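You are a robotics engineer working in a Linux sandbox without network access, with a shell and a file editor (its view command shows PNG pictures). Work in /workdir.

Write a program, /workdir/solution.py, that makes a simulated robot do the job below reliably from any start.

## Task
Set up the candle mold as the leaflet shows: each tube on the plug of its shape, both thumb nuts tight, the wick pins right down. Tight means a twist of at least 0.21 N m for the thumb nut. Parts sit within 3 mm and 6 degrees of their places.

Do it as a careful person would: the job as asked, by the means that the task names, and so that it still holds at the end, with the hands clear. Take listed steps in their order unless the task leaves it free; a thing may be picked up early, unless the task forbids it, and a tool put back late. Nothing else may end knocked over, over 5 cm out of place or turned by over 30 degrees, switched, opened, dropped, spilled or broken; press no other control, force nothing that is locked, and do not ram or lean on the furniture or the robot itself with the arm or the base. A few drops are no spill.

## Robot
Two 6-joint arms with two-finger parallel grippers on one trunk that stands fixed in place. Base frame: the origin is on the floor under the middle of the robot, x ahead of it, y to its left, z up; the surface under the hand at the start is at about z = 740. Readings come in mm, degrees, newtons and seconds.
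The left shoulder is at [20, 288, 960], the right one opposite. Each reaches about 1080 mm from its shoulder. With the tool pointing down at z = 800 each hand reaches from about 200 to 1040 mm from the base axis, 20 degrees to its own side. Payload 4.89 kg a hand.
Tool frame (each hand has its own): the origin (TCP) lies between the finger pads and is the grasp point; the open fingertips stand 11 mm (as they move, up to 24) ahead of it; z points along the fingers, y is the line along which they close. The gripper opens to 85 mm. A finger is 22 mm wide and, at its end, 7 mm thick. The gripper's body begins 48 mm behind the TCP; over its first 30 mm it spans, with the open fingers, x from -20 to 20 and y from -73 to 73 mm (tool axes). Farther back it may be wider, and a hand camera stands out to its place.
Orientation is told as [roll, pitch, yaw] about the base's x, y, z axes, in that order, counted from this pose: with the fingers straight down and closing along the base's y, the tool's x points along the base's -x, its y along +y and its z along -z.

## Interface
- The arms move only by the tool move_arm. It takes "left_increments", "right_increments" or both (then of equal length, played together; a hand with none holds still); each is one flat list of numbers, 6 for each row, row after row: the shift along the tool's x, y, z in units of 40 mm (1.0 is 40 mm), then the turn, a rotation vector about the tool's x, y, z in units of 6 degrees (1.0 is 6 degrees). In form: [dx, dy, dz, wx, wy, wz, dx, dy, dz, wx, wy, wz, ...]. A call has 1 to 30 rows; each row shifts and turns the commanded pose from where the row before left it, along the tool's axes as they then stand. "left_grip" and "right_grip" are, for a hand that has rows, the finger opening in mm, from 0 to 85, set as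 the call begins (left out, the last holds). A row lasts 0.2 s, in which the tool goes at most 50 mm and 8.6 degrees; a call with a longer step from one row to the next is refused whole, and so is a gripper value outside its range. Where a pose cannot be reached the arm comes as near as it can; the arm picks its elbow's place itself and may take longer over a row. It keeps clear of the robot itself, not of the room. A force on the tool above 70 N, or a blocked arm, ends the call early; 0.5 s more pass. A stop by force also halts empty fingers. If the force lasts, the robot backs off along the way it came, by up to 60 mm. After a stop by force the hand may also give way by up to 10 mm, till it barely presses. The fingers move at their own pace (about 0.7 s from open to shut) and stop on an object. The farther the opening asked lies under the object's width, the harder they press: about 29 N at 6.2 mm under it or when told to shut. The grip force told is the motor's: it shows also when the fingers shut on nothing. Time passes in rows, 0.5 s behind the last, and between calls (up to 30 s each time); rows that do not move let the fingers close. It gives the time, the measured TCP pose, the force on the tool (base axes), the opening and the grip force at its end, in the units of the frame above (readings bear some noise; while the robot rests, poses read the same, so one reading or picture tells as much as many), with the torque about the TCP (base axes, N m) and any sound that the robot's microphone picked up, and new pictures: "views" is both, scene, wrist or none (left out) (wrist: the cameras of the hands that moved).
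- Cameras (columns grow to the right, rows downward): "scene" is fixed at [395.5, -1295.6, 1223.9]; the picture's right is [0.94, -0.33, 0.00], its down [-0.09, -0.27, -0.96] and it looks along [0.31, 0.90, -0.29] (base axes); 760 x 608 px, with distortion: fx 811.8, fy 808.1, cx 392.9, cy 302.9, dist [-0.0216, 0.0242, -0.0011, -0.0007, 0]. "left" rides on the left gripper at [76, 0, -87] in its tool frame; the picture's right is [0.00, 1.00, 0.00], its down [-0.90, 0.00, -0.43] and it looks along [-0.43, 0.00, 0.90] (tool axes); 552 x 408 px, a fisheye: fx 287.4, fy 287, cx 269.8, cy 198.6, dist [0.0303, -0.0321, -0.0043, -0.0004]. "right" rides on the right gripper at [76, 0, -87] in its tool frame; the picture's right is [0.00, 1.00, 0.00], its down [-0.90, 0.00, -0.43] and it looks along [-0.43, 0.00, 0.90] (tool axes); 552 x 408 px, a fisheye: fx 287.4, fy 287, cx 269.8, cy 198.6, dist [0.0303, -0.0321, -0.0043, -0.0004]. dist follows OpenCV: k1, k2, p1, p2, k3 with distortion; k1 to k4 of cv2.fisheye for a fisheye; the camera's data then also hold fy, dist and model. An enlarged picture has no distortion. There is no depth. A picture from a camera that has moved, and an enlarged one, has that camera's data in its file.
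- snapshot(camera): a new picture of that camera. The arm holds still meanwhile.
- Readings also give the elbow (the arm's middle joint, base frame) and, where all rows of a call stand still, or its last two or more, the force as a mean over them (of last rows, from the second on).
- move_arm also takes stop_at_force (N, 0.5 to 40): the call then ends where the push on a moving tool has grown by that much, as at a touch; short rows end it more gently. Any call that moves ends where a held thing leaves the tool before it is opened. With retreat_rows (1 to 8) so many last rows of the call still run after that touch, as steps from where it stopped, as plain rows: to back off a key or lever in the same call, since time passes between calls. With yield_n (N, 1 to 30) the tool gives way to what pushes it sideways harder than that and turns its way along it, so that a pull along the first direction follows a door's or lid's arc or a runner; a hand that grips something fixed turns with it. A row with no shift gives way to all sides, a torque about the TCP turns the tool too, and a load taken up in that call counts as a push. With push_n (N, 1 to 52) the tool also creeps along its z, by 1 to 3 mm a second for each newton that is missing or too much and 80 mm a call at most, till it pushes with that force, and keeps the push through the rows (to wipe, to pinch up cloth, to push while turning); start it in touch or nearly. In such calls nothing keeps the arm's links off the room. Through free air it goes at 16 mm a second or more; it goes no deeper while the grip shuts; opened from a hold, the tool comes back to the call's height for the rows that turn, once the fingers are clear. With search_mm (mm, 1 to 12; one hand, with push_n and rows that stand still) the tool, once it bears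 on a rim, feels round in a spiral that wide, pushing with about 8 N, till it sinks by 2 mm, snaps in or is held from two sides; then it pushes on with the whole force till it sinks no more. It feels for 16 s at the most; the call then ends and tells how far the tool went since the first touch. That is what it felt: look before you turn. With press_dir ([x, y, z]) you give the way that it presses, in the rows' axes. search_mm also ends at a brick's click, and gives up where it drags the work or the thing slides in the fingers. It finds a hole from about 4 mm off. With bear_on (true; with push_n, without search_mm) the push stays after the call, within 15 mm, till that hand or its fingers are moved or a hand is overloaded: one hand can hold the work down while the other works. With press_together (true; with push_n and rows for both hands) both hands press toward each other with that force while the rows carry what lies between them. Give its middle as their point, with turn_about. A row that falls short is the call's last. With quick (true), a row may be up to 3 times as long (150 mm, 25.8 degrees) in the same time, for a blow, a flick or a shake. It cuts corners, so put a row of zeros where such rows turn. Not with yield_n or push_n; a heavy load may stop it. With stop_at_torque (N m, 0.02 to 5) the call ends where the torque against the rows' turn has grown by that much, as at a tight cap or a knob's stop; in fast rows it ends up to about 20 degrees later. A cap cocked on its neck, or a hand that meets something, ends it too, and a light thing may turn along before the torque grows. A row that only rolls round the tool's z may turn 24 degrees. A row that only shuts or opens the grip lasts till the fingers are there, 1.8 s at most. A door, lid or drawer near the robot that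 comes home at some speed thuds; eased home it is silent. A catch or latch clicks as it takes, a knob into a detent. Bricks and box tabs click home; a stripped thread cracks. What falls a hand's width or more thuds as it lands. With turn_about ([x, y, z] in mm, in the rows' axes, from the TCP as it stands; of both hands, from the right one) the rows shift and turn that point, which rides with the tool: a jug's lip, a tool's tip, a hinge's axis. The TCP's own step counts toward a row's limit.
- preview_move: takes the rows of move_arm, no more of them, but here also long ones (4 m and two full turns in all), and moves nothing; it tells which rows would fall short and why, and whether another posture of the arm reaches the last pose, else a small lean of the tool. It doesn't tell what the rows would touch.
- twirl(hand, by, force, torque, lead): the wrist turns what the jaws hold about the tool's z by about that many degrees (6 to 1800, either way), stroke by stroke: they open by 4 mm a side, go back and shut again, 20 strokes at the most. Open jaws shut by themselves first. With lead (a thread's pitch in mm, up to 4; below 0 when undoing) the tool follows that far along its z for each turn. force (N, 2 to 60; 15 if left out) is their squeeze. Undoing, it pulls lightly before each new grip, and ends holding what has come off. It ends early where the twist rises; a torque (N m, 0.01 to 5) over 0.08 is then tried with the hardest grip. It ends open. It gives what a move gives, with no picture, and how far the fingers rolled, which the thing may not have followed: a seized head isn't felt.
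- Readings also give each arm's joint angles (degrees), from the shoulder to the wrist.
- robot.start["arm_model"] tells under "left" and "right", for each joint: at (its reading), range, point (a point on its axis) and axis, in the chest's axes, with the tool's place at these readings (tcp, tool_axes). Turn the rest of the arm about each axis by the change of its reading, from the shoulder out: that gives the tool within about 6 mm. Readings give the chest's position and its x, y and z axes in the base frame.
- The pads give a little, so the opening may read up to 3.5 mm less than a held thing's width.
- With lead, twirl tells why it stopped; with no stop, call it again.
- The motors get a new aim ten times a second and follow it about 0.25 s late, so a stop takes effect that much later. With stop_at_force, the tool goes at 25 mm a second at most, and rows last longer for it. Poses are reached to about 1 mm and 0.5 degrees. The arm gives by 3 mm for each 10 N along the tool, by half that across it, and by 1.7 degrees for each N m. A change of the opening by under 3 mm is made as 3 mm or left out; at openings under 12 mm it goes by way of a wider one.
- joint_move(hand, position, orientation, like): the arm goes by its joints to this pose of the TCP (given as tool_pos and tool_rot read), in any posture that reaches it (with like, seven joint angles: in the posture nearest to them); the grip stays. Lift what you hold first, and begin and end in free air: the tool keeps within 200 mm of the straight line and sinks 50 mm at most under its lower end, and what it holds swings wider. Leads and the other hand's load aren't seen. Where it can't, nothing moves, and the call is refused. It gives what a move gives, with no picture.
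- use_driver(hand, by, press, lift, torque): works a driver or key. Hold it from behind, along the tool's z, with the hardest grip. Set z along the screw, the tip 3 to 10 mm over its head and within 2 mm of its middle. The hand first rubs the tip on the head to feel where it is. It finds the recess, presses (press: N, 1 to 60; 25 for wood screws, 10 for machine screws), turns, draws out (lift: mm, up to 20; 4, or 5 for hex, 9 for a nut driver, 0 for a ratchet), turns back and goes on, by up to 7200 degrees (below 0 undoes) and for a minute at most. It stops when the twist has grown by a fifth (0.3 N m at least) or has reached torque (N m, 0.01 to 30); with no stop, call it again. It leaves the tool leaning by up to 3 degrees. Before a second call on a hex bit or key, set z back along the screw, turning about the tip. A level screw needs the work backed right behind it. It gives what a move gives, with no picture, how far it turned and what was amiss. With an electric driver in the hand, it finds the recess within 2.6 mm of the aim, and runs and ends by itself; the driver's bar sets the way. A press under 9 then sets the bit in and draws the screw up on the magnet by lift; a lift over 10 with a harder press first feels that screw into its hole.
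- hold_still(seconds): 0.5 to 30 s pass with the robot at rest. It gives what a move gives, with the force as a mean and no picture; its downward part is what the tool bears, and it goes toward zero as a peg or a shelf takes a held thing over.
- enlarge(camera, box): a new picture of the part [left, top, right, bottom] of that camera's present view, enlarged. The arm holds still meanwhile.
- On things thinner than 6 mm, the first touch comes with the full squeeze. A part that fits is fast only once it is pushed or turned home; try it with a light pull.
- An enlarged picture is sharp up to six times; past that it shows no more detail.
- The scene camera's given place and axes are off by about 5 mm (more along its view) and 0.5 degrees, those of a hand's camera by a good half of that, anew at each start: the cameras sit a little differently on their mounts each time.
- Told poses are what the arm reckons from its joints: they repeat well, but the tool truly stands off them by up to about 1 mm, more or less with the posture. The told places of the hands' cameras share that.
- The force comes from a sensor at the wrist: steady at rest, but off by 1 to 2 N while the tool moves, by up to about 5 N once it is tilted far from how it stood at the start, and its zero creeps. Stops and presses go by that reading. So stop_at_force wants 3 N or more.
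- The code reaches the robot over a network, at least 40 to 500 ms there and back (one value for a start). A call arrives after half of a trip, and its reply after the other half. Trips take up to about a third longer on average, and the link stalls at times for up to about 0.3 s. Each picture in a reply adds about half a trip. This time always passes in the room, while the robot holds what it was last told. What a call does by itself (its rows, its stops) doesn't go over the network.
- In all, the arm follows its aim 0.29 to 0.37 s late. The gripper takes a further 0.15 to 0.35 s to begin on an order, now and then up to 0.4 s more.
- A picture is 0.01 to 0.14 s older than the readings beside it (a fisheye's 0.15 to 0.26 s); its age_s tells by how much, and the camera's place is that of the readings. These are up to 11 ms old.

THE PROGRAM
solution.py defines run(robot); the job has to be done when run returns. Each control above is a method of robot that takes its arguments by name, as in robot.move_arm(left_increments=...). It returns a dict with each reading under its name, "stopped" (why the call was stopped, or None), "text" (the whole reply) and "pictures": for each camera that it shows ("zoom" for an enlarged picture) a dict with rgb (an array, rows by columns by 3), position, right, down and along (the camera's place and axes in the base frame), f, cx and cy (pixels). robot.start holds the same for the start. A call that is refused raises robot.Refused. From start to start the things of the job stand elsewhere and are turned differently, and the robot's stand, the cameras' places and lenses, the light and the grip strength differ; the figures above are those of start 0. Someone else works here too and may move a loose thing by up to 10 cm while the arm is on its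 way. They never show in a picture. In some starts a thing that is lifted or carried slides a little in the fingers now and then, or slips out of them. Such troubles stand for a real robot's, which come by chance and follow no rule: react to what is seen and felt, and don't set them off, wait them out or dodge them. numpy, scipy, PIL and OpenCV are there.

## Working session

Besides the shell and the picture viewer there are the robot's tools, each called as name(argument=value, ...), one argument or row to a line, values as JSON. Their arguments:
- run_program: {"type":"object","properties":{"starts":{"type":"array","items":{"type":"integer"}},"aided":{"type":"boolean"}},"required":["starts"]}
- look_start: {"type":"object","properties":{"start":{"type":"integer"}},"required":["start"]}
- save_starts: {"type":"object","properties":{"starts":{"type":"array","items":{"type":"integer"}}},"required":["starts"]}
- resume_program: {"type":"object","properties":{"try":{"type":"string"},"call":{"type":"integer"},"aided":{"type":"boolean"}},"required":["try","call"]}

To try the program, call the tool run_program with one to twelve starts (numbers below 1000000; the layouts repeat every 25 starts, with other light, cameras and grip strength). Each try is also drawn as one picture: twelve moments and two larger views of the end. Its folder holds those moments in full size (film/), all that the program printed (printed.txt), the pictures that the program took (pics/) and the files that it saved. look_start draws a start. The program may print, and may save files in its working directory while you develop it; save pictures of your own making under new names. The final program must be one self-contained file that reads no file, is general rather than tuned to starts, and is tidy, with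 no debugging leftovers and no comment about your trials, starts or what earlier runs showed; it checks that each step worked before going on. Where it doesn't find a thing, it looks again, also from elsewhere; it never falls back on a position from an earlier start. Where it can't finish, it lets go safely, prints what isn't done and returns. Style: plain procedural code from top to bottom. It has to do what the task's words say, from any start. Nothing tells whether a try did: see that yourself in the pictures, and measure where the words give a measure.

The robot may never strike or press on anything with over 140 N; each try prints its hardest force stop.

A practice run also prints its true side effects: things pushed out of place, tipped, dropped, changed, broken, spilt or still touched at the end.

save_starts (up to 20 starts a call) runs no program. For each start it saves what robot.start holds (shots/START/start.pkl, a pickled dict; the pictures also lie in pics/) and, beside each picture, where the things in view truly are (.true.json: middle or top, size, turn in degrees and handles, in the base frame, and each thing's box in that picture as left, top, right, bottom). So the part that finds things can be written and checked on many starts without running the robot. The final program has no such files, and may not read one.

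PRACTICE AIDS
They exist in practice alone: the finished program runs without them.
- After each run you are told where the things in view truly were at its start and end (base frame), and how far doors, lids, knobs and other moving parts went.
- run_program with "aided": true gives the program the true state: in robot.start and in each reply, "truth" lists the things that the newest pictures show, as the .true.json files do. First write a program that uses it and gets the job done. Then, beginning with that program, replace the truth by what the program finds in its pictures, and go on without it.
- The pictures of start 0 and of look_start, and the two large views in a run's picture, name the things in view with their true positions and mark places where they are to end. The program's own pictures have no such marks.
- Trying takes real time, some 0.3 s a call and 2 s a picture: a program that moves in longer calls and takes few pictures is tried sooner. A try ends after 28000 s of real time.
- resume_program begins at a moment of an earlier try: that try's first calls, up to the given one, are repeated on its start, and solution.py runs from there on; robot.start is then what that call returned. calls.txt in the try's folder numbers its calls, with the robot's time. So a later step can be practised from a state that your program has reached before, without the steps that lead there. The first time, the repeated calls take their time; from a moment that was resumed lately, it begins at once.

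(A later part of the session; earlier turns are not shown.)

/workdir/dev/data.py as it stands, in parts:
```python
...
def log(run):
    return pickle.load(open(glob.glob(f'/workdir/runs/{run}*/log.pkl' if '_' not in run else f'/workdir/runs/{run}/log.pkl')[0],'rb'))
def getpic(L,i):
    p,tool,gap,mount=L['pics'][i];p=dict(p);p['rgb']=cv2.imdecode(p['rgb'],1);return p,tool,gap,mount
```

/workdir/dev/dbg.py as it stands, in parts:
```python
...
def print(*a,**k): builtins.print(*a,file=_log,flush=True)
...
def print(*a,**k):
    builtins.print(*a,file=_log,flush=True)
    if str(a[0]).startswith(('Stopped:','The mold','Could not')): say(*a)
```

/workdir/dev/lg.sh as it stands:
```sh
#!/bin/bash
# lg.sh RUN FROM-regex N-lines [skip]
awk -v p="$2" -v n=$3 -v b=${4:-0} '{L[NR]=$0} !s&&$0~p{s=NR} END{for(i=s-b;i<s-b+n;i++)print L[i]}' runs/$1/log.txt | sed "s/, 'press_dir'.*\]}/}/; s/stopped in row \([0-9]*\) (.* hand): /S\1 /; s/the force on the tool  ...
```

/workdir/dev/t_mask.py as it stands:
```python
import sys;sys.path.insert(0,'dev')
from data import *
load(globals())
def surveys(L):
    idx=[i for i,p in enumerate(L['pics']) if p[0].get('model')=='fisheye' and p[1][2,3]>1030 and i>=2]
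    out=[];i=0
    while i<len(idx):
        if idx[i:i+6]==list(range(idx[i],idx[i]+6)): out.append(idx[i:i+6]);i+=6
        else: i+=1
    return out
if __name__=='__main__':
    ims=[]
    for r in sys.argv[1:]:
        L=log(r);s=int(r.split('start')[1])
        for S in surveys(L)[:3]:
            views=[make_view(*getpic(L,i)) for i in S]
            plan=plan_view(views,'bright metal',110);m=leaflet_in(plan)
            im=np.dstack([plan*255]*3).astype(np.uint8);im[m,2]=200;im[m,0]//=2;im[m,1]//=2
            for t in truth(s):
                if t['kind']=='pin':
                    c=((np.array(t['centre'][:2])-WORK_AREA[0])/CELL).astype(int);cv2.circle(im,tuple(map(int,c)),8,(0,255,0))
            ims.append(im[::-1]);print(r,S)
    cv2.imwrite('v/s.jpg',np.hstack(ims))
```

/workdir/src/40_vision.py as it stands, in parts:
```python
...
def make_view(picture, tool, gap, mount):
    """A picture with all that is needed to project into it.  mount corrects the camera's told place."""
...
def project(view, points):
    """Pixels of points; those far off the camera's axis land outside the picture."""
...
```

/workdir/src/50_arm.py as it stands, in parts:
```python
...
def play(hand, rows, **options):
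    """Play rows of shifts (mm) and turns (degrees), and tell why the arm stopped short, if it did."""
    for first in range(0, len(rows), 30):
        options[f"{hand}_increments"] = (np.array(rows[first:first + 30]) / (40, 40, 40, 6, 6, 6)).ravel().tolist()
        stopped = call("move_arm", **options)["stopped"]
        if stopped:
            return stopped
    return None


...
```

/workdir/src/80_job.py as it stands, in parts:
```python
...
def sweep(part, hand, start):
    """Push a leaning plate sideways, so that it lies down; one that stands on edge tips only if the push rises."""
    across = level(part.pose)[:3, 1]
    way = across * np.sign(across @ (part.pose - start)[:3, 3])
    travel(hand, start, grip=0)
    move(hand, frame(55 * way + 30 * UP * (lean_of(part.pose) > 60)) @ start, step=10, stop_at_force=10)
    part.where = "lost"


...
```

run_program(
  starts=[104,105,106,107,108,109,110,111],
)

```text
start 104: the program ran to its end; ended at 1878 s after 800 calls; force stops 0; side effects: mould nut0 was dropped, not set down; mould rou was dropped, not set down; mould nut1 was dropped, not set down; picture: runs/053_start104/film.png
truly, at the start (base frame, mm): mold base middle [743.0, -44.0, 805.0], turned -178.0 degrees; mold seal middle [805.0, -359.0, 759.0], turned -13.0 degrees; round mold tube middle [882.0, 203.0, 777.0], turned -90.0 degrees; hexagonal mold tube middle [756.0, 241.0, 777.0], turned -9.0 degrees; square mold tube middle [796.0, 125.0, 777.0], turned -156.0 degrees; clamp bar middle [799.0, -455.0, 760.0], turned -175.0 degrees; wick pin middle [910.0, -161.0, 802.0], turned -87.0 degrees; wick pin middle [910.0, -212.0, 802.0], turned -88.0 degrees; wick pin middle [914.0, -260.0, 802.0], turned -88.0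 degrees; thumb nut middle [811.0, -317.0, 748.0], turned -100.0 degrees; thumb nut middle [721.0, -148.0, 748.0], turned -92.0 degrees
truly, at the end (base frame, mm): mold base middle [743.0, -44.0, 805.0], turned -178.0 degrees; mold seal middle [743.0, -44.0, 764.0], turned 2.0 degrees; round mold tube middle [672.0, -47.0, 801.0], turned -163.0 degrees; hexagonal mold tube middle [742.0, -44.0, 801.0], turned 2.0 degrees; square mold tube middle [813.0, -41.0, 801.0], turned -178.0 degrees; clamp bar middle [743.0, -43.0, 845.0], turned -178.0 degrees; wick pin middle [742.0, -43.0, 814.0], turned -88.0 degrees; wick pin middle [813.0, -41.0, 814.0], turned -70.0 degrees; wick pin middle [672.0, -46.0, 814.0], turned -52.0 degrees; thumb nut middle [618.0, -49.0, 859.0], turned -101.0 degrees; thumb nut middle [867.0, -39.0, 859.0], turned -156.0 degrees
t147 seal left fingers | t307 DROP round near | t393 round tube did not come up | t545 square tube is not where it was seen | t676 DROP bar near | SWEEP | t750 clamp bar does not lie flat | t879 DROP nut way0.1 | t986 thumb nut did not come up | t1076 DROP nut way0.6 | t1154 thumb nut did not come up | lay nut | t1250 held thing left tool; commanded pose | lay nut | lay nut | t1793 wick pin did not go down | The mold is set up.

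start 105: the program ran to its end; ended at 1148 s after 487 calls; force stops 0; side effects: none; picture: runs/053_start105/film.png
truly, at the start (base frame, mm): mold base middle [654.0, -173.0, 805.0], turned -177.0 degrees; mold seal middle [820.0, -462.0, 762.0], turned -4.0 degrees; round mold tube middle [767.0, 177.0, 777.0], turned 130.0 degrees; hexagonal mold tube middle [720.0, 21.0, 777.0], turned -93.0 degrees; square mold tube middle [822.0, -52.0, 777.0], turned -114.0 degrees; clamp bar middle [815.0, -539.0, 760.0], turned -4.0 degrees; wick pin middle [891.0, -136.0, 802.0], turned -79.0 degrees; wick pin middle [898.0, -187.0, 802.0], turned -79.0 degrees; wick pin middle [909.0, -235.0, 802.0], turned -79.0 degrees; thumb nut middle [684.0, -390.0, 748.0], turned -175.0 degrees; thumb nut middle [716.0, -333.0, 748.0], turned -80.0 degrees
truly, at the end (base frame, mm): mold base middle [654.0, -173.0, 805.0], turned -177.0 degrees; mold seal middle [654.0, -173.0, 764.0], turned 3.0 degrees; round mold tube middle [584.0, -176.0, 802.0], turned 102.0 degrees; hexagonal mold tube middle [654.0, -172.0, 802.0], turned -117.0 degrees; square mold tube middle [724.0, -170.0, 802.0], turned 93.0 degrees; clamp bar middle [654.0, -173.0, 845.0], turned 3.0 degrees; wick pin middle [891.0, -136.0, 802.0], turned -79.0 degrees; wick pin middle [898.0, -187.0, 802.0], turned -79.0 degrees; wick pin middle [909.0, -235.0, 802.0], turned -79.0 degrees; thumb nut middle [920.0, -430.0, 754.0], turned 94.0 degrees; thumb nut middle [529.0, -179.0, 866.0], turned -86.0 degrees
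t294 DROP square way0.5 | t371 force on tool changed by as much as  | t391 fingers did not close on square tube | lay square | t526 DROP bar near | t654 DROP nut near | t725 fingers did not close on thumb nut | t735 thumb nut is not where it was seen | t860 DROP nut near | t930 fingers did not close on thumb nut | t951 fingers did not close on thumb nut | t971 fingers did not close on thumb nut | t992 fingers did not close on thumb nut | t1012 fingers did not close on thumb nut | t1033 fingers did not close on thumb nut | t1053 fingers did not close on thumb nut | t1075 fingers did not close on thumb nut | t1096 fingers did not close on thumb nut | t1116 fingers did not close on thumb nut | t1137 fingers did not close on thumb nut | Stopped: the fingers did not close on the thumb nut. Not in place: thumb nut, wick pin, wick pin, wick pin. The thumb nuts are not tight.

start 106: the program ran to its end; ended at 1430 s after 619 calls; force stops 0; side effects: none; picture: runs/053_start106/film.png
truly, at the start (base frame, mm): mold base middle [690.0, -97.0, 805.0], turned 26.0 degrees; mold seal middle [875.0, -375.0, 762.0], turned -9.0 degrees; round mold tube middle [736.0, 209.0, 777.0], turned 16.0 degrees; hexagonal mold tube middle [704.0, 124.0, 777.0], turned 72.0 degrees; square mold tube middle [876.0, 246.0, 777.0], turned -48.0 degrees; clamp bar middle [737.0, -549.0, 746.0], turned 32.0 degrees; wick pin middle [905.0, -82.0, 802.0], turned -97.0 degrees; wick pin middle [897.0, -132.0, 802.0], turned -97.0 degrees; wick pin middle [893.0, -181.0, 802.0], turned -97.0 degrees; thumb nut middle [613.0, -267.0, 748.0], turned -148.0 degrees; thumb nut middle [912.0, -275.0, 748.0], turned 57.0 degrees; parts rest middle [870.0, -407.0, 747.0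], turned -9.0 degrees
truly, at the end (base frame, mm): mold base middle [689.0, -97.0, 805.0], turned 26.0 degrees; mold seal middle [689.0, -97.0, 764.0], turned 26.0 degrees; round mold tube middle [626.0, -128.0, 801.0], turned 38.0 degrees; hexagonal mold tube middle [690.0, -97.0, 801.0], turned 86.0 degrees; square mold tube middle [752.0, -67.0, 801.0], turned -64.0 degrees; clamp bar middle [689.0, -97.0, 845.0], turned 26.0 degrees; wick pin middle [626.0, -127.0, 814.0], turned -101.0 degrees; wick pin middle [752.0, -66.0, 814.0], turned 27.0 degrees; wick pin middle [689.0, -98.0, 814.0], turned -65.0 degrees; thumb nut middle [577.0, -152.0, 859.0], turned -147.0 degrees; thumb nut middle [802.0, -43.0, 859.0], turned 6.0 degrees
t127 DROP seal near | t264 round tube did not come up | t548 DROP nut near | t1037 DROP pin way0.4 | lay pin | t1232 DROP pin way0.1 | lay pin | The mold is set up.

start 107: the program ran to its end; ended at 2244 s after 917 calls; force stops 0; side effects: none; picture: runs/053_start107/film.png
truly, at the start (base frame, mm): mold base middle [766.0, -48.0, 805.0], turned -103.0 degrees; mold seal middle [906.0, -397.0, 762.0], turned 6.0 degrees; round mold tube middle [900.0, 217.0, 777.0], turned 104.0 degrees; hexagonal mold tube middle [803.0, 156.0, 777.0], turned 87.0 degrees; square mold tube middle [952.0, 77.0, 777.0], turned 122.0 degrees; clamp bar middle [878.0, -597.0, 746.0], turned 131.0 degrees; wick pin middle [905.0, -206.0, 802.0], turned -74.0 degrees; wick pin middle [916.0, -256.0, 802.0], turned -74.0 degrees; wick pin middle [931.0, -302.0, 802.0], turned -74.0 degrees; thumb nut middle [666.0, -278.0, 748.0], turned -67.0 degrees; thumb nut middle [783.0, -316.0, 748.0], turned 96.0 degrees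; pin block middle [918.0, -255.0, 758.0], turned -74.0 degrees; parts rest middle [909.0, -428.0, 747.0], turned 6.0 degrees
truly, at the end (base frame, mm): mold base middle [766.0, -48.0, 805.0], turned -103.0 degrees; mold seal middle [767.0, -48.0, 764.0], turned 77.0 degrees; round mold tube middle [751.0, -117.0, 801.0], turned 46.0 degrees; hexagonal mold tube middle [767.0, -49.0, 801.0], turned 17.0 degrees; square mold tube middle [782.0, 19.0, 801.0], turned 77.0 degrees; clamp bar middle [767.0, -48.0, 845.0], turned -103.0 degrees; wick pin middle [782.0, 21.0, 814.0], turned -119.0 degrees; wick pin middle [767.0, -48.0, 814.0], turned -94.0 degrees; wick pin middle [751.0, -116.0, 814.0], turned 8.0 degrees; thumb nut middle [794.0, 74.0, 859.0], turned -112.0 degrees; thumb nut middle [739.0, -170.0, 859.0], turned 141.0 degrees
t389 DROP nut near | t814 DROP pin way0.1 | t964 wick pin did not go down | t1032 wick pin did not go down | t1101 wick pin did not go down | lay pin | t1237 wick pin did not go down | t1303 wick pin did not go down | t1324 wick pin's point did not meet bar | lay pin | t1447 wick pin did not go down | t1515 wick pin did not go down | t1536 wick pin's point did not meet bar | lay pin | t1676 DROP pin near | t1815 DROP pin near | t1895 fingers did not close on wick pin | t1921 fingers did not close on wick pin | t1950 fingers did not close on wick pin | lay pin | t2127 wick pin did not go down | t2201 wick pin did not go down | The mold is set up.

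start 108: the program ran to its end; ended at 1444 s after 668 calls; force stops 0; side effects: none; picture: runs/053_start108/film.png
truly, at the start (base frame, mm): mold base middle [715.0, -53.0, 805.0], turned 8.0 degrees; mold seal middle [709.0, -360.0, 762.0], turned -1.0 degrees; round mold tube middle [872.0, 293.0, 777.0], turned -107.0 degrees; hexagonal mold tube middle [676.0, 146.0, 777.0], turned -155.0 degrees; square mold tube middle [878.0, 89.0, 777.0], turned 22.0 degrees; clamp bar middle [999.0, -481.0, 746.0], turned -69.0 degrees; wick pin middle [957.0, -118.0, 802.0], turned -107.0 degrees; wick pin middle [940.0, -166.0, 802.0], turned -107.0 degrees; wick pin middle [927.0, -213.0, 802.0], turned -107.0 degrees; thumb nut middle [622.0, -311.0, 748.0], turned -87.0 degrees; thumb nut middle [783.0, -163.0, 748.0], turned 126.0 degrees; parts rest middle [724.0, -425.0, 747.0], turned 3.0 degrees
truly, at the end (base frame, mm): mold base middle [715.0, -53.0, 805.0], turned 8.0 degrees; mold seal middle [716.0, -52.0, 764.0], turned 8.0 degrees; round mold tube middle [647.0, -62.0, 801.0], turned -116.0 degrees; hexagonal mold tube middle [716.0, -53.0, 801.0], turned -112.0 degrees; square mold tube middle [785.0, -43.0, 801.0], turned -82.0 degrees; clamp bar middle [715.0, -52.0, 845.0], turned 8.0 degrees; wick pin middle [715.0, -52.0, 814.0], turned -100.0 degrees; wick pin middle [784.0, -43.0, 814.0], turned -84.0 degrees; wick pin middle [646.0, -62.0, 814.0], turned -100.0 degrees; thumb nut middle [839.0, -35.0, 859.0], turned -48.0 degrees; thumb nut middle [592.0, -70.0, 859.0], turned 134.0 degrees
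t184 DROP round way0.7 | t318 DROP hex near | t449 DROP square near | t488 a square tube is not to be seen | lay square | t775 DROP nut way0.8 | lay nut | lay nut | t1239 DROP pin near | The mold is set up.

start 109: the program ran to its end; ended at 1710 s after 749 calls; force stops 0; side effects: none; picture: runs/053_start109/film.png
truly, at the start (base frame, mm): mold base middle [696.0, -105.0, 805.0], turned -16.0 degrees; mold seal middle [991.0, -417.0, 748.0], turned 91.0 degrees; round mold tube middle [827.0, 288.0, 777.0], turned -155.0 degrees; hexagonal mold tube middle [909.0, 50.0, 777.0], turned -95.0 degrees; square mold tube middle [913.0, 158.0, 777.0], turned -63.0 degrees; clamp bar middle [625.0, -382.0, 746.0], turned -107.0 degrees; wick pin middle [921.0, -177.0, 802.0], turned -92.0 degrees; wick pin middle [917.0, -228.0, 802.0], turned -92.0 degrees; wick pin middle [917.0, -277.0, 802.0], turned -92.0 degrees; thumb nut middle [744.0, -295.0, 748.0], turned 29.0 degrees; thumb nut middle [856.0, -250.0, 748.0], turned 16.0 degrees
truly, at the end (base frame, mm): mold base middle [696.0, -105.0, 805.0], turned -16.0 degrees; mold seal middle [695.0, -105.0, 764.0], turned 164.0 degrees; round mold tube middle [763.0, -124.0, 801.0], turned 174.0 degrees; hexagonal mold tube middle [696.0, -105.0, 801.0], turned 44.0 degrees; square mold tube middle [628.0, -86.0, 801.0], turned 74.0 degrees; clamp bar middle [696.0, -105.0, 845.0], turned 164.0 degrees; wick pin middle [764.0, -125.0, 814.0], turned 64.0 degrees; wick pin middle [696.0, -105.0, 814.0], turned -79.0 degrees; wick pin middle [629.0, -86.0, 814.0], turned 148.0 degrees; thumb nut middle [575.0, -71.0, 859.0], turned 103.0 degrees; thumb nut middle [816.0,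 -139.0, 859.0], turned -51.0 degrees
t126 DROP seal near | t322 DROP hex way0.4 | t467 DROP square way0.8 | lay square | t679 DROP nut near | lay nut | t816 thumb nut does not sit in its place | lay nut | lay nut | t1285 DROP pin near | lay pin | t1536 DROP pin near | lay pin | The mold is set up.

start 110: the program ran to its end; ended at 1587 s after 593 calls; force stops 0; side effects: mould nut0 was dropped, not set down; mould squ was dropped, not set down; mould rou was dropped, not set down; picture: runs/053_start110/film.png
truly, at the start (base frame, mm): mold base middle [758.0, -62.0, 805.0], turned -79.0 degrees; mold seal middle [803.0, -377.0, 762.0], turned 177.0 degrees; round mold tube middle [775.0, 290.0, 777.0], turned -72.0 degrees; hexagonal mold tube middle [744.0, 164.0, 777.0], turned -25.0 degrees; square mold tube middle [870.0, 139.0, 777.0], turned 100.0 degrees; clamp bar middle [906.0, -541.0, 755.0], turned -23.0 degrees; wick pin middle [932.0, -155.0, 802.0], turned -107.0 degrees; wick pin middle [915.0, -204.0, 802.0], turned -107.0 degrees; wick pin middle [903.0, -251.0, 802.0], turned -107.0 degrees; thumb nut middle [721.0, -273.0, 748.0], turned -108.0 degrees; thumb nut middle [777.0, -288.0, 748.0], turned -166.0 degrees; parts rest middle [774.0, -417.0, 747.0], turned -18.0 degrees; pin block middle [917.0, -204.0, 758.0], turned -107.0 degrees
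truly, at the end (base frame, mm): mold base middle [758.0, -62.0, 805.0], turned -79.0 degrees; mold seal middle [758.0, -62.0, 764.0], turned -79.0 degrees; round mold tube middle [744.0, 6.0, 802.0], turned -67.0 degrees; hexagonal mold tube middle [758.0, -62.0, 802.0], turned -139.0 degrees; square mold tube middle [771.0, -130.0, 802.0], turned 11.0 degrees; clamp bar middle [759.0, -62.0, 845.0], turned 101.0 degrees; wick pin middle [932.0, -155.0, 802.0], turned -107.0 degrees; wick pin middle [915.0, -204.0, 802.0], turned -107.0 degrees; wick pin middle [903.0, -251.0, 802.0], turned -107.0 degrees; thumb nut middle [734.0, 60.0, 866.0], turned -157.0 degrees; thumb nut middle [743.0, -9.0, 859.0], turned -166.0 degrees
t193 DROP round near | t324 DROP hex near | t462 DROP square way0.8 | lay square | t587 fingers did not close on square tube | lay square | t763 DROP nut way0.8 | t845 DROP nut near | lay nut | lay nut | t1051 thumb nut is not where it was seen | t1089 a thumb nut is not to be seen | t1138 a thumb nut is not to be seen | t1186 a thumb nut is not to be seen | t1233 a thumb nut is not to be seen | t1282 a thumb nut is not to be seen | t1330 a thumb nut is not to be seen | t1378 a thumb nut is not to be seen | t1425 a thumb nut is not to be seen | t1474 a thumb nut is not to be seen | t1522 a thumb nut is not to be seen | t1569 a thumb nut is not to be seen | Stopped: a thumb nut is not to be seen. Not in place: thumb nut, wick pin, wick pin, wick pin. The thumb nuts are not tight.

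start 111: the program ran to its end; ended at 2885 s after 1095 calls; force stops 0; side effects: none; picture: runs/053_start111/film.png
truly, at the start (base frame, mm): mold base middle [674.0, -89.0, 805.0], turned 20.0 degrees; mold seal middle [894.0, -363.0, 762.0], turned 5.0 degrees; round mold tube middle [911.0, 262.0, 777.0], turned 100.0 degrees; hexagonal mold tube middle [876.0, 101.0, 777.0], turned -162.0 degrees; square mold tube middle [838.0, 191.0, 777.0], turned -84.0 degrees; clamp bar middle [876.0, -551.0, 746.0], turned -160.0 degrees; wick pin middle [888.0, -113.0, 802.0], turned -91.0 degrees; wick pin middle [885.0, -164.0, 802.0], turned -91.0 degrees; wick pin middle [886.0, -213.0, 802.0], turned -91.0 degrees; thumb nut middle [753.0, -276.0, 748.0], turned -121.0 degrees; thumb nut middle [863.0, -280.0, 748.0], turned 108.0 degrees; parts rest middle [897.0, -395.0, 747.0], turned 5.0 degrees
truly, at the end (base frame, mm): mold base middle [674.0, -89.0, 805.0], turned 20.0 degrees; mold seal middle [674.0, -89.0, 764.0], turned 20.0 degrees; round mold tube middle [609.0, -113.0, 801.0], turned 75.0 degrees; hexagonal mold tube middle [675.0, -89.0, 801.0], turned -99.0 degrees; square mold tube middle [740.0, -65.0, 801.0], turned -70.0 degrees; clamp bar middle [675.0, -89.0, 845.0], turned -160.0 degrees; wick pin middle [675.0, -88.0, 814.0], turned -86.0 degrees; wick pin middle [739.0, -64.0, 814.0], turned 110.0 degrees; wick pin middle [709.0, -127.0, 760.0], turned -176.0 degrees; thumb nut middle [557.0, -133.0, 859.0], turned 169.0 degrees; thumb nut middle [791.0, -46.0, 859.0], turned -54.0 degrees
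t321 DROP bar near | t456 DROP nut near | lay nut | lay nut | t633 thumb nut did not come up | lay nut | t726 held thing left tool; commanded pose | lay nut | lay nut | lay nut | lay nut | t974 thumb nut cannot be brought to its p | t1001 thumb nut did not come up | t1135 DROP nut near | lay nut | lay nut | t1605 DROP pin way0.7 | t1779 DROP pin way0.3 | lay pin | t1997 wick pin did not go down | t2062 wick pin did not go down | t2126 wick pin did not go down | lay pin | t2258 wick pin is out of reach | t2310 wick pin is out of reach | t2363 wick pin is out of reach | t2415 wick pin is out of reach | t2471 wick pin is out of reach | t2523 wick pin is out of reach | t2577 wick pin is out of reach | t2658 wick pin is out of reach | t2697 wick pin is out of reach | t2768 wick pin is not where it was seen | t2810 wick pin is out of reach | t2861 wick pin is out of reach | Stopped: the wick pin is out of reach. Not in place: wick pin. The thumb nuts are tight.
```

```bash
cd /workdir; dev/lg.sh 053_start104 'did not go down' 50 32 | cut -c1-150
```

```text
 gauged [2.26 0.05 119.39 -179.9 -0.78 180. ]
 hover [-70.21 0.24 118.29 -0. -0.13 14.9 ]
 t1708 right {'saf': 5} [671.9, -45.9, 877.4] F [-0.3, -0.1, -0.2] M [0.03, -0.08, 0.06] gap 14.8 36.0 S11 
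 touch [-69.91 -0.02 17.99 -0. -0.23 14.9 ]
 t1709 right {'right_grip': 27.0} [671.9, -45.9, 877.4] F [0.0, -0.2, -0.9] M [0.05, -0.02, 0.05] gap 27.2 0.0 
 fit#2769 pin pics[169] share 0.56 [671.64 -46.05 757.76 -0.02 0. 17.2 ] d [-0.04 0.05 -0.24 -0.02 -0. 0. ]
== mark 713 pin t=1710 real=1802
pin grip 4.7 right 15.0 [910.45 -162.38 866.74 -178.71 7.29 -164.82]
 fit#2770 pin pics[170] share 0.71 [909.99 -161.81 745.76 -1.5 0.14 0.01] d [-2.04 2.94 0.3 -0.08 -0.22 0. ]
 t1720 right {'right_grip': 0.0} [908.7, -159.0, 867.2] F [-0.2, -0.2, -0.3] M [0.07, -0.04, 0.07] gap 14.4 35.8 
 fit#2790 whole pin pics[171] share 0.69 [908.53 -161.81 895.78 -1.76 2.03 0.06] d [-1.5 0.07 -3.53 -0.2 1.94 0.01]
 in hand [16.39 0.46 123.67 177.71 -9.66 -164.8 ] gap 14.4 35.4
 fit#2796 bar pics[172] share 0.88 [741.66 -43.07 839. -0. 0.01 2.24] d [0.03 0.33 -0. -0. 0.01 0.05]
 fit#2798 whole pin pics[173] share 0.92 [738.76 27.66 883.57 0.18 -0.13 2.12] d [-0.22 0.27 -0.1 0.05 -0.08 0.03]
 in hand [16.54 0.78 123.74 177.77 -9.58 -164.83] gap 14.4 35.3
 t1743 right {'saf': 3} [725.7, -44.5, 976.9] F [0.0, -0.1, -0.4] M [0.07, -0.08, 0.07] gap 14.4 35.9 S9 
 fit#2801 whole pin pics[173] share 0.93 [739.29 27.82 882.44 0.11 0.1 2.12] d [0.53 0.14 0. -0.07 0.23 -0. ]
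 gauged [16.2 0.78 124.95 177.69 -9.81 -164.82]
 hover [-0.58 0.05 118.73 0.09 0.19 -0.13]
 t1752 right {'saf': 5} [736.2, -45.6, 895.6] F [1.2, 0.5, 0.6] M [0.14, -0.04, 0.08] gap 14.4 34.9 S11 
 t1758 right {'push_n': 4} [736.3, -45.6, 895.1] F [1.7, 1.8, 5.2] M [0.13, 0.02, 0.08] gap 14.4 36.1 
 t1759 right {'saf': 5} [736.7, -45.3, 895.1] F [0.8, 0.4, 0.8] M [0.15, -0.12, 0.08] gap 14.4 36.1 S2 
 t1765 right {'push_n': 4} [736.7, -45.1, 894.6] F [3.4, 1.3, 4.6] M [0.11, -0.06, 0.08] gap 14.4 35.7 
 t1766 right {'saf': 5} [737.1, -44.9, 894.1] F [1.0, 0.7, 0.7] M [0.08, -0.11, 0.08] gap 14.4 35.6 S2 
 t1771 right {'push_n': 4} [737.1, -44.9, 893.6] F [3.4, 1.7, 4.4] M [0.07, -0.07, 0.08] gap 14.4 35.2 
 t1772 right {'saf': 5} [737.2, -44.7, 893.6] F [1.9, 2.2, 0.1] M [0.09, -0.08, 0.08] gap 14.4 35.9 S2 
 t1778 right {'push_n': 4} [737.3, -44.7, 892.9] F [3.5, 2.1, 2.9] M [0.06, -0.12, 0.08] gap 14.4 36.2 
 t1779 right {'saf': 5} [737.5, -44.7, 892.8] F [2.9, 2.3, 0.7] M [0.18, -0.12, 0.09] gap 14.4 35.9 S2 
 t1785 right {'push_n': 4} [737.5, -44.8, 892.4] F [5.5, 3.9, 3.4] M [0.14, -0.08, 0.09] gap 14.4 35.5 
 t1786 right {'saf': 5} [737.7, -44.8, 892.1] F [2.5, 2.5, 0.5] M [0.17, -0.14, 0.09] gap 14.4 35.7 S2 
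 t1792 right {'push_n': 4} [737.6, -44.7, 891.7] F [6.6, 3.4, 2.8] M [0.15, -0.2, 0.1] gap 14.4 35.5 
 t1793 right {'saf': 5} [737.7, -44.6, 891.6] F [2.6, 2.6, 0.4] M [0.07, -0.05, 0.08] gap 14.4 36.2 S2 
 TROUBLE t1793 n748 the wick pin did not go down
== mark 751 pin t=1800 real=1920
 fit#2802 bar pics[174] share 0.89 [741.72 -43.15 838.93 -0. 0.01 2.27] d [0.07 -0.07 -0.07 -0. 0.01 0.03]
 fit#2804 whole pin pics[175] share 0.92 [741.82 26.93 881.98 0.62 -1.89 2.3 ] d [2.6 0.73 -3.17 0.58 -1.87 0. ]
 in hand [14.1 0.83 128.54 178.28 -7.94 -164.9 ] gap 14.4 35.8
 t1812 right {'saf': 3} [725.9, -44.4, 976.9] F [0.1, -0.2, 0.2] M [0.08, -0.03, 0.07] gap 14.4 35.7 S10 
 fit#2806 whole pin pics[175] share 0.85 [740.32 26.49 885.19 0.78 -2.49 2.29] d [-1.52 -0.38 -0.02 0.17 -0.59 -0. ]
 gauged [15.08 0.84 125.1 178.45 -7.35 -164.92]
 hover [0.34 0.11 119.28 0.1 -0.3 0.03]
 t1822 right {'saf': 5} [740.2, -43.2, 885.5] F [0.0, -0.3, 0.6] M [0.06, 0.02, 0.07] gap 14.4 35.6 S11 
 touch [0.68 0.57 19.58 0.12 -0.4 0.03]
 t1824 right {'right_grip': 27.0} [740.2, -43.3, 885.5] F [0.4, -0.6, -0.5] M [0.1, 0.04, 0.08] gap 27.2 0.1 
 fit#2808 pin pics[176] share 0.54 [741.6 -43.01 758.03 -0.1 0.01 2.27] d [-0.1 0.15 0.1 -0.09 0. -0. ]
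== mark 768 pin t=1825 real=1943
pin grip 2.5 right 15.0 [908.01 -210.68 864.44 -179.93 2.32 -179.99]
 fit#2810 pin pics[177] share 0.80 [911.6 -212.25 745.02 -0.19 -1.76 0.01] d [-1.25 -1.42 0.73 -0.12 0.56 -0. ]
 t1834 right {'right_grip': 0.0} [908.2, -211.8, 864.9] F [-0.4, 0.2, -0.6] M [-0.01, -0.07, 0.07] gap 14.8 35.7 
 fit#2812 whole pin pics[178] share 0.87 [909.99 -212.11 899.45 -0.15 -0.98 -0. ] d [-0.86 -0.2 0.22 -0.05 0.62 -0. ]
```

```bash
cd /workdir && grep -n "grip \|in hand\|gauged\|hover\|TROUBLE\|spot\|touch\|found\|== mark\|fit.* bar" runs/053_start107/log.txt | awk -F: '$1>0' | sed -n '/t814/,/t1324/p' | sed 's/  */ /g' | cut -c1-140
```

```text
252: TROUBLE t814 n384 DROP pin way0.1
254:== mark 387 pin t=817 real=809
255: found pin:table[ 901. -304. 740. 86. -0. -104.] pin:table pin:table
256:pin grip 8.1 left 15.0 [ 786.26 -274.9 765.26 180. -45. -14.45]
258:pin grip 8.7 left 15.0 [ 788.14 -274.39 766.07 180. -45. -15.56]
261: in hand [ 68.4 0.15 99.58 -137.45 0.1 89.71] gap 14.4 35.8
262: fit#1196 bar pics[90] share 0.89 [ 767.6 -47.69 838.9 -0.01 -0. -102.89] d [-0.98 -1.74 -0.1 -0.01 -0. -0.03]
264: in hand [ 55.89 -0.77 105.78 -143.66 -0.31 89.79] gap 14.4 36.2
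267: gauged [ 55.29 -0.7 105.69 -142.96 -0.18 89.88]
268: hover [-70.27 0.15 119.14 -0.07 0.05 -15.1 ]
282: TROUBLE t964 n435 the wick pin did not go down
283:== mark 438 pin t=971 real=1022
284: fit#1210 bar pics[92] share 0.84 [ 768.11 -48.08 838.88 -0.01 -0. -102.84] d [ 0.26 0.59 -0.12 -0.01 -0. 0.05]
286: in hand [ 64.11 -2.7 98.43 -137.29 -1.23 89.78] gap 14.4 35.4
289: gauged [ 64.21 -2.7 98.5 -137.03 -1.23 89.78]
290: hover [-70.11 0.41 118.86 0.26 0.24 -0.19]
304: TROUBLE t1032 n461 the wick pin did not go down
305:== mark 464 pin t=1038 real=1141
306: fit#1232 bar pics[94] share 0.85 [ 768.06 -47.62 838.9 -0.01 0. -102.88] d [-0.44 -0.14 -0.1 -0.01 0. -0.04]
308: in hand [ 69.77 -1.83 91.83 -133.32 -0.81 89.62] gap 14.4 36.0
311: gauged [ 70.25 -1.79 90.71 -133.52 -0.83 89.6 ]
312: hover [-70.39 -0.04 119.53 0.17 0.03 0.02]
326: TROUBLE t1101 n490 the wick pin did not go down
327:== mark 493 pin t=1108 real=1267
328: spot [ 586.3 -88.43 765.38 -179.18 -40.51 88.57] [586. 23.92 742.07 87. 1. -0.05]
331:pin grip 6.5 left 15.0 [585.5 -94.24 767.15 180. -45. 89.74]
333:pin grip 6.4 left 15.0 [586.7 -92.43 767.51 180. -45. 89.15]
336: in hand [ 66.66 -1.76 98.92 -137.2 -1.93 89.81] gap 14.4 35.8
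337: fit#1259 bar pics[99] share 0.85 [ 768.27 -48.11 838.99 -0. -0. -102.69] d [ 0.44 0.32 -0.01 -0. -0. 0.18]
339: in hand [ 58.95 -3.69 107.14 -141.66 -2.66 90.26] gap 14.4 35.5
342: gauged [ 59.17 -3.58 106.26 -142. -2.56 90.34]
343: hover [-70.32 -0.1 118.66 -0.18 0.15 -14.76]
357: TROUBLE t1237 n534 the wick pin did not go down
358:== mark 537 pin t=1242 real=1457
359: fit#1266 bar pics[101] share 0.89 [ 768.23 -47.97 838.88 -0.01 -0. -102.66] d [-0.13 -0.07 -0.12 -0.01 -0. 0.04]
361: in hand [ 59.45 -1.38 104.43 -141.27 -1.3 90.62] gap 14.4 36.0
364: gauged [ 59.37 -1.33 104.8 -141.07 -1.24 90.67]
365: hover [-70.1 0.02 119.17 0.04 -0.24 -14.72]
379: TROUBLE t1303 n560 the wick pin did not go down
380:== mark 563 pin t=1309 real=1592
381: fit#1294 bar pics[103] share 0.84 [ 768.43 -48.15 838.92 -0.01 -0.01 -102.59] d [ 0.12 0.24 -0.08 -0.01 -0.01 0.06]
383: in hand [ 63.16 -5.3 100.53 -138.7 -3.49 90.16] gap 14.8 36.0
384: TROUBLE t1324 n571 the wick pin's point did not meet the bar
```

```bash
cd /workdir && sed -n '259,282p;290,304p' runs/053_start107/log.txt | sed "s/, 'press_dir'.*\]}/}/; s/stopped in row \([0-9]*\) (.* hand): /S\1 /; s/the force on the tool changed.*//; s/move_arm //; s/stop_at_force/saf/; s/  */ /g; s/\[ /[/g" | cut -c1-130;  grep -n "grip \|in hand\|gauged\|hover\|TROUBLE\|spot\|touch\|found\|== mark\|fit.* bar" runs/053_start107/log.txt | sed -n '/t1536/,$p' | sed 's/  */ /g' | cut -c1-110 | grep "hover\|touch\|TROUBLE\|gauged"
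```

```text
 t890 left {'left_grip': 0.0} [789.2, -273.9, 765.7] F [0.0, -3.5, -0.6] M [0.32, 0.0, 0.3] gap 14.4 35.7 
 fit#1194 whole pin pics[89] share 0.88 [903.82 -307.07 906.64 87.45 -0.28 -105.67] d [0.17 5.89 0.17 2.62 0.11 0.1 ]
 in hand [68.4 0.15 99.58 -137.45 0.1 89.71] gap 14.4 35.8
 fit#1196 bar pics[90] share 0.89 [767.6 -47.69 838.9 -0.01 -0. -102.89] d [-0.98 -1.74 -0.1 -0.01 -0. -0.03]
 fit#1207 whole pin pics[91] share 0.77 [832.2 -139.42 887.51 -6.06 0.52 61.81] d [-0.99 -13.4 3.9 -6.21 0.25 -0.34]
 in hand [55.89 -0.77 105.78 -143.66 -0.31 89.79] gap 14.4 36.2
 t917 left {'saf': 3} [739.5, -96.3, 968.8] F [-0.7, -2.8, 0.4] M [0.24, -0.13, 0.22] gap 14.4 36.0 S10 
 fit#1208 whole pin pics[91] share 0.79 [832.57 -139.53 887.97 -5.36 0.36 61.83] d [0.07 -0.38 0.01 0.7 -0.16 -0. ]
 gauged [55.29 -0.7 105.69 -142.96 -0.18 89.88]
 hover [-70.27 0.15 119.14 -0.07 0.05 -15.1 ]
 t921 left {'saf': 5} [734.7, -106.9, 968.6] F [0.0, -3.1, 0.5] M [0.25, -0.13, 0.21] gap 14.4 35.8 S2 
 t927 left {'push_n': 4} [734.8, -106.8, 968.4] F [0.6, -3.5, 4.0] M [0.22, -0.14, 0.21] gap 14.4 36.0 
 t928 left {'saf': 5} [735.4, -107.2, 968.1] F [-0.1, -3.6, 0.3] M [0.23, -0.17, 0.22] gap 14.4 35.8 S2 
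 t934 left {'push_n': 4} [734.5, -106.7, 934.7] F [-1.7, -3.1, 3.0] M [0.29, -0.05, 0.23] gap 14.4 35.7 
 t936 left {'saf': 5} [733.4, -106.8, 931.2] F [-3.6, -2.2, -2.1] M [0.23, -0.11, 0.2] gap 14.4 36.2 S2 
 t941 left {'push_n': 4} [733.4, -107.2, 929.7] F [-5.1, -1.6, 3.6] M [0.19, 0.0, 0.17] gap 14.4 36.0 
 t943 left {'saf': 5} [733.0, -107.1, 928.2] F [-5.6, -1.7, -1.4] M [0.22, -0.04, 0.18] gap 14.4 35.6 S2 
 t948 left {'push_n': 4} [733.1, -107.5, 927.2] F [-7.0, -2.8, 3.3] M [0.17, 0.02, 0.19] gap 14.4 35.6 
 t950 left {'saf': 5} [732.8, -107.3, 926.8] F [-5.2, -2.7, 0.2] M [0.26, -0.04, 0.22] gap 14.4 35.2 S2 
 t956 left {'push_n': 4} [732.8, -107.8, 925.4] F [-6.4, -2.5, 3.7] M [0.21, 0.01, 0.21] gap 14.4 35.7 
 t957 left {'saf': 5} [732.5, -107.4, 924.9] F [-4.8, -2.9, 0.5] M [0.22, -0.03, 0.22] gap 14.4 35.5 S2 
 t963 left {'push_n': 4} [732.4, -107.3, 923.6] F [-7.4, -3.4, 3.4] M [0.08, -0.09, 0.22] gap 14.4 35.6 
 t964 left {'saf': 5} [732.2, -107.3, 923.2] F [-4.6, -2.2, 0.0] M [0.12, -0.13, 0.18] gap 14.4 35.9 S2 
 TROUBLE t964 n435 the wick pin did not go down
 hover [-70.11 0.41 118.86 0.26 0.24 -0.19]
 t989 left {'saf': 5} [733.3, -111.4, 966.6] F [1.4, -4.0, 0.2] M [0.32, 0.0, 0.28] gap 14.4 35.8 S2 
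 t995 left {'push_n': 4} [733.6, -111.4, 966.5] F [0.7, -3.2, 3.5] M [0.29, -0.07, 0.23] gap 14.4 35.7 
 t996 left {'saf': 5} [733.3, -111.1, 966.4] F [1.1, -4.0, -0.5] M [0.25, -0.13, 0.27] gap 14.4 36.2 S2 
 t1002 left {'push_n': 4} [733.2, -111.2, 966.4] F [0.3, -3.7, 2.5] M [0.26, -0.16, 0.26] gap 14.4 36.0 
 t1003 left {'saf': 5} [733.1, -111.2, 966.3] F [1.0, -3.4, -0.2] M [0.26, -0.08, 0.25] gap 14.4 36.1 S2 
 t1009 left {'push_n': 4} [733.2, -111.3, 966.2] F [1.1, -3.3, 3.1] M [0.26, -0.03, 0.23] gap 14.4 35.4 
 t1010 left {'saf': 5} [733.2, -111.3, 966.1] F [0.6, -3.8, -0.2] M [0.31, -0.11, 0.29] gap 14.4 35.7 S2 
 t1016 left {'push_n': 4} [733.4, -111.4, 966.0] F [0.7, -4.2, 3.7] M [0.27, -0.23, 0.31] gap 14.4 35.8 
 t1017 left {'saf': 5} [733.4, -111.6, 964.7] F [0.2, -4.0, -1.1] M [0.38, -0.02, 0.34] gap 14.4 35.7 S2 
 t1023 left {'push_n': 4} [732.9, -111.7, 928.9] F [0.5, -5.5, 2.5] M [0.17, -0.03, 0.3] gap 14.4 35.6 
 t1024 left {'saf': 5} [732.4, -111.6, 927.4] F [-1.6, -2.8, -2.5] M [0.27, -0.11, 0.26] gap 14.4 35.6 S2 
 t1030 left {'push_n': 4} [732.0, -111.7, 925.2] F [-3.9, -4.0, 2.2] M [0.2, -0.09, 0.29] gap 14.4 35.6 
 t1032 left {'saf': 5} [732.0, -111.3, 924.5] F [-3.3, -3.7, -2.2] M [0.2, -0.05, 0.26] gap 14.4 35.8 S2 
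 TROUBLE t1032 n461 the wick pin did not go down
442: TROUBLE t1536 n653 the wick pin's point did not meet the bar
458: gauged [ 63.01 -3.18 103.42 -138.33 -6.13 94.04]
459: hover [-70.09 -0.54 118.33 -0.12 -0.15 -29.96]
465: touch [-70.74 -2.36 17.99 -0.51 -0.18 -30.06]
474: TROUBLE t1676 n705 DROP pin near
488: gauged [ 0.02 -0.24 121.39 179.57 -0.59 -150. ]
489: hover [ 0.13 0.45 119.3 -0.08 -0.02 -89.99]
491: touch [ 0.2 -0.77 18. -0.08 -0.02 -89.99]
500: TROUBLE t1815 n760 DROP pin near
509: TROUBLE t1895 n785 the fingers did not close on the wick pin
516: TROUBLE t1921 n795 the fingers did not close on the wick pin
523: TROUBLE t1950 n806 the fingers did not close on the wick pin
546: gauged [ 66.11 -2.76 100.55 -135.49 -1.16 88.47]
547: hover [ 70.12 -0.05 119.48 0.06 0.11 -59.73]
561: TROUBLE t2127 n864 the wick pin did not go down
568: gauged [ 62.53 -4.24 103.77 -139.31 -1.67 89.22]
569: hover [ 70. -0.44 118.91 -0.34 -0.26 -0.08]
583: TROUBLE t2201 n893 the wick pin did not go down
590: gauged [ 67.74 0.33 97.44 -133.67 0.71 88.93]
591: hover [ 69.78 0.2 119.48 0.14 0.28 -60.13]
593: touch [ 68.6 -0.42 19.68 0.14 0.28 -60.03]
```

```bash
cd /workdir && dev/lg.sh 053_start111 'TROUBLE t2126' 24 1 | cut -c1-150; echo; dev/lg.sh 053_start105 'TROUBLE t860' 22 0 | cut -c1-150; echo; dev/lg.sh 053_start110 'TROUBLE t845' 40 0 | grep -v "^ t\|in hand" | cut -c1-150
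```

```text
 t2126 left {'saf': 5} [732.5, -44.1, 967.8] F [-0.6, 0.2, 2.3] M [-0.07, -0.12, 0.03] gap 14.4 37.5 S2 
 TROUBLE t2126 n855 the wick pin did not go down
== mark 858 pin t=2131 real=2199
 spot [650.17 79.34 769.05 -179.82 -42.63 179.33] [534.08 80. 742.07 87. 0. 90. ]
 t2160 left {'saf': 4} [650.8, 79.3, 765.6] F [-0.1, 1.7, 2.0] M [-0.13, -0.14, 0.15] gap 14.4 37.8 S4 
 t2162 left {'left_grip': 27.0} [650.7, 79.4, 765.6] F [-0.1, 1.8, 1.3] M [-0.12, -0.11, 0.14] gap 27.3 0.1 
pin grip 45.1 left 4 [608.66 80.13 762.23 180. 0. 179.81]
 fit#3615 pin pics[176, 177] share 0.65 [536.12 82.08 739.41 87.01 -0.08 89.4 ] d [1.71 0.97 1.4 0.14 -0.41 -0. ]
pin grip 6.3 left 15.0 [654.8 80.83 763.64 180. -45. 179.4 ]
 t2183 left {'left_grip': 0.0} [654.0, 81.2, 764.7] F [1.0, 2.6, 4.8] M [-0.21, 0.04, 0.24] gap 14.4 37.7 
 fit#3632 whole pin pics[178] share 0.87 [533.24 79.81 904.8 88.31 0.42 91.48] d [-2.23 2.46 -1.27 0.89 1.89 -0.42]
 in hand [69.48 -2.23 100.36 -137.08 -1.63 88.98] gap 14.4 37.8
 fit#3634 bar pics[179] share 0.91 [675.84 -87.24 839.18 0. -0.03 20.31] d [1.52 0.76 0.18 0. -0.03 -0.06]
 fit#3644 whole pin pics[180] share 0.76 [771.32 -125.52 886.03 -2.78 -1.32 95.85] d [2.53 -6.26 1.77 -3.06 -1.36 0.62]
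 in hand [63.73 0.31 103.4 -140.14 -0.21 89.45] gap 14.4 37.9
 t2207 left {'saf': 3} [712.8, -70.2, 972.1] F [-2.4, -1.4, 0.3] M [0.16, -0.39, 0.12] gap 14.4 38.0 S9 
 fit#3646 whole pin pics[180] share 0.77 [772.08 -125.37 885.29 -1.93 -1.43 95.86] d [0.07 -0.78 0.01 0.84 -0.11 -0. ]
 gauged [63.67 0.36 104.47 -139.3 -0.12 89.53]
 hover [70.06 -0.42 118.56 0.33 0.18 74.87]
 t2215 left {'saf': 5} [723.3, -65.8, 881.4] F [-2.7, -0.2, 0.2] M [0.03, -0.39, 0.01] gap 14.4 38.2 S11 
 touch [70.66 -0.66 20.36 0.33 0.18 74.87]
 t2217 left {'left_grip': 27.0} [723.3, -65.7, 881.3] F [-2.5, -0.3, -0.7] M [0.06, -0.35, 0.02] gap 27.3 0.0 
 fit#3648 pin pics[181] share 0.55 [741.96 -62.84 757.1 0.09 0.01 95.31] d [0.05 -0.43 -1.12 0.13 0.02 0. ]
== mark 890 pin t=2219 real=2280

 TROUBLE t860 n356 DROP nut near
 t862 right {'right_grip': 12.0} [683.9, -390.4, 888.3] F [0.4, 1.2, -0.3] M [-0.17, 0.06, -0.06] gap 12.0 0.1 
== mark 359 nut t=864 real=762
 found nut:table pin:table pin:table pin:table
nut grip 0.2 right 29.0 [924.78 -428.59 768.2 -179.99 0.02 -165. ]
 fit#1272 nut pics[95, 96] share 0.59 [911.87 -431.07 753.91 89.94 0. 94.41] d [-12.91 -2.47 13.91 89.96 -0. 94.41]
nut grip 80.1 right 29.0 [917.85 -430.6 765.62 -180. 0. -175.59]
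 t930 right {'saf': 5} [917.6, -430.0, 776.3] F [0.5, 1.0, 1.2] M [-0.15, 0.09, 0.02] gap 41.1 0.0 S4 
 t930 right {'right_grip': 41.0} [917.6, -430.1, 776.4] F [0.5, 1.2, 1.0] M [-0.15, 0.08, 0.02] gap 41.1 0.0 
 TROUBLE t930 n381 the fingers did not close on the thumb nut
== mark 383 nut t=935 real=819
nut grip 95.1 right 29.0 [917.85 -430.6 765.62 -180. 0. -175.59]
 fit#1302 nut pics[97, 98] share 0.62 [911.67 -430.84 754.2 90.04 -0. 94.29] d [0.25 0.29 -0.19 0.1 -0.12 0. ]
nut grip 95.1 right 29.0 [917.65 -430.39 765.89 -180. 0. -175.71]
 t950 right {'saf': 5} [917.7, -430.5, 776.3] F [-0.6, 1.3, 1.1] M [-0.15, -0.01, 0.01] gap 41.1 0.0 S4 
 t951 right {'right_grip': 41.0} [917.8, -430.6, 776.4] F [-0.7, 0.8, 0.6] M [-0.12, -0.06, 0.03] gap 41.1 0.0 
 TROUBLE t951 n391 the fingers did not close on the thumb nut
== mark 393 nut t=955 real=836
nut grip 110.1 right 29.0 [917.65 -430.39 765.89 -180. 0. -175.71]
 fit#1331 nut pics[99, 100] share 0.49 [911.48 -430.04 754.46 90.38 -0.02 94.75] d [0.81 0.26 -0.12 0.34 0.46 0.01]
nut grip 110.1 right 29.0 [917.46 -429.54 766.1 -180. 0. -175.25]
 t970 right {'saf': 5} [917.7, -430.2, 776.1] F [0.1, 1.3, 1.5] M [-0.14, 0.09, 0.0] gap 41.1 0.1 S4 

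 TROUBLE t845 n333 DROP nut near
== mark 336 nut t=848 real=778
 found nut:table[722. -270. 772. -179. 0. 0.] nut:table pin:table pin:table pin:table
nut grip 46.3 right 29.0 [723.96 -283.02 781.68 180. -45. 100. ]
 fit#1308 nut pics[88, 89] share 0.52 [720.55 -271.31 760.55 -179.3 0.53 0. ] d [-1.15 1.09 11.09 0.13 -0.2 -0. ]
nut grip 47.2 right 29.0 [722.71 -283.97 770.58 180. -45. 100. ]
 fit#1344 nut pics[90] share 0.50 [720.92 -271.17 915.48 176.01 -0.51 -0.34] d [0.11 -1.42 0.52 -4.36 1.13 0.37]
 spot [582.33 -97.6 768.89 -179.47 41.28 -89.58] [582. -88. 754. 90. -10. 180.]
nut grip 43.2 right 29.0 [582.12 -62.39 766.69 -180. -45. -90.03]
 fit#1381 nut pics[91, 92] share 0.72 [578.66 -67.59 754.54 90.08 -0. 0.98] d [3.47 -0.23 20.78 179.96 -1.01 170.13]
nut grip 43.5 right 29.0 [579.11 -93.56 767.06 180. -45. 90.98]
 fit#1387 nut pics[93] share 0.80 [579.22 -67.48 913.47 89.93 0.6 1.28] d [-0.16 0.25 -0.53 -0.25 0.32 -0.25]
 spot [571.46 -84.13 766.54 179.54 44.83 -150.08] [582. -78. 740. 0. 0. 120.]
nut grip 0.0 left 29.0 [581.74 -77.17 767.69 179.91 0.18 149.97]
 fit#1388 nut pics[94] share 0.80 [579.33 -77.53 740.09 -0.17 0.13 119.97] d [0.95 2.35 0.61 0. 0.02 0. ]
 fit#1390 nut pics[95] share 0.74 [577.37 -77.93 899.77 0.47 -0.18 120.12] d [0.37 1.83 0.07 0.4 -0.46 0.02]
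 fit#1408 base pics[96] share 0.88 [756.22 -63.13 740.03 -0.05 -0.05 -78.9 ] d [1.15 -2.15 0.03 -0.05 -0.05 0.04]
 fit#1410 nut pics[97] share 0.78 [731.96 60.44 879.5 -0.43 -0.61 130.83] d [0.29 -0.23 0.65 -0.54 -0.45 0.01]
 hover [-125.36 -0.09 139.29 -0.13 -0.07 -149.78]
 fit#1412 nut pics[98] share 0.73 [732.07 59.91 858.66 0.06 0.08 131.1 ] d [0.31 -0.03 0.74 -0.01 0.07 -0. ]
== mark 407 nut t=1040 real=963
nut grip 0.2 right 29.0 [721.94 -270.51 768.35 179.98 0.03 -150. ]
 fit#1430 nut pics[99, 100] share 0.00 [730.71 -275.58 754.4 90. -0. -120.07] d [8.77 -5.07 14.25 90. -0.03 -120.07]
 TROUBLE t1051 n412 the thumb nut is not where it was seen
```

```bash
cd /workdir && dev/lg.sh 053_start111 'mark 890' 16 0 | cut -c1-150; grep -n "found" runs/053_start111/log.txt | tail -14 | head -4 | cut -c1-170; ls runs/053_start111/film
```

```text
== mark 890 pin t=2219 real=2280
 found pin:table[986. 44. 752. 94. 0. 1.]
 TROUBLE t2258 n904 the wick pin is out of reach
== mark 906 pin t=2273 real=2324
 found pin:table[983. 43. 745. 90. 0. 4.]
 TROUBLE t2310 n920 the wick pin is out of reach
== mark 922 pin t=2325 real=2366
 found pin:table[986. 41. 760. 97. 1. 1.]
 TROUBLE t2363 n936 the wick pin is out of reach
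== mark 938 pin t=2379 real=2409
 found pin:table[979. 47. 779. 111. -0. 7.]
 TROUBLE t2415 n952 the wick pin is out of reach
== mark 954 pin t=2432 real=2455
 found pin:table[984. 34. 775. 107. 1. 3.]
 TROUBLE t2471 n968 the wick pin is out of reach
== mark 970 pin t=2486 real=2498
395:  found pin:table[986.  41. 761.  97.   1.   1.] pin:table
404:  found pin:lost[986.  41. 761.  97.   1.   1.] pin:table[ 851. -138.  744.   88.    0.  -93.]
507:  found pin:table[986.  44. 752.  94.   0.   1.]
510:  found pin:table[983.  43. 745.  90.   0.   4.]
00_0s.png
01_63s.png
02_129s.png
03_266s.png
04_419s.png
05_651s.png
06_903s.png
07_1119s.png
08_1396s.png
09_1936s.png
10_2396s.png
11_2885s.png
```

```bash
cd /workdir && python3 - <<'E'
import sys;sys.path.insert(0,'dev')
from t_mask import *
L=log('053_start111');S=surveys(L);print([s[0] for s in S])
s=[x for x in S if x[0]>181][0];print(s)
views=[make_view(*getpic(L,i)) for i in s];ims=[]
for P in ((709,-127,760),(986,-10,750)):
    row=[]
    for v in sorted(views,key=lambda v:norm(v.camera[:3,3]-P))[:4]:
        c=project(v,np.array([P],float))[0].astype(int);im=np.pad(v.image,((200,200),(200,200),(0,0)))
        c=np.clip(c,0,(551,407))+200;row.append(cv2.resize(im[c[1]-80:c[1]+80,c[0]-80:c[0]+80,::-1],(400,400),interpolation=cv2.INTER_CUBIC))
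    ims.append(np.hstack(row))
cv2.imwrite('v/s.jpg',np.vstack(ims))
E
```

```text
[2, 38, 51, 64, 73, 90, 103, 140, 151, 158, 182, 188, 194, 200, 206, 212, 218, 224, 232, 238, 246, 252]
[182, 183, 184, 185, 186, 187][ WARN:0@0.552] global loadsave.cpp:1063 imwrite_ Unsupported depth image for selected encoder is fallbacked to CV_8U.
```

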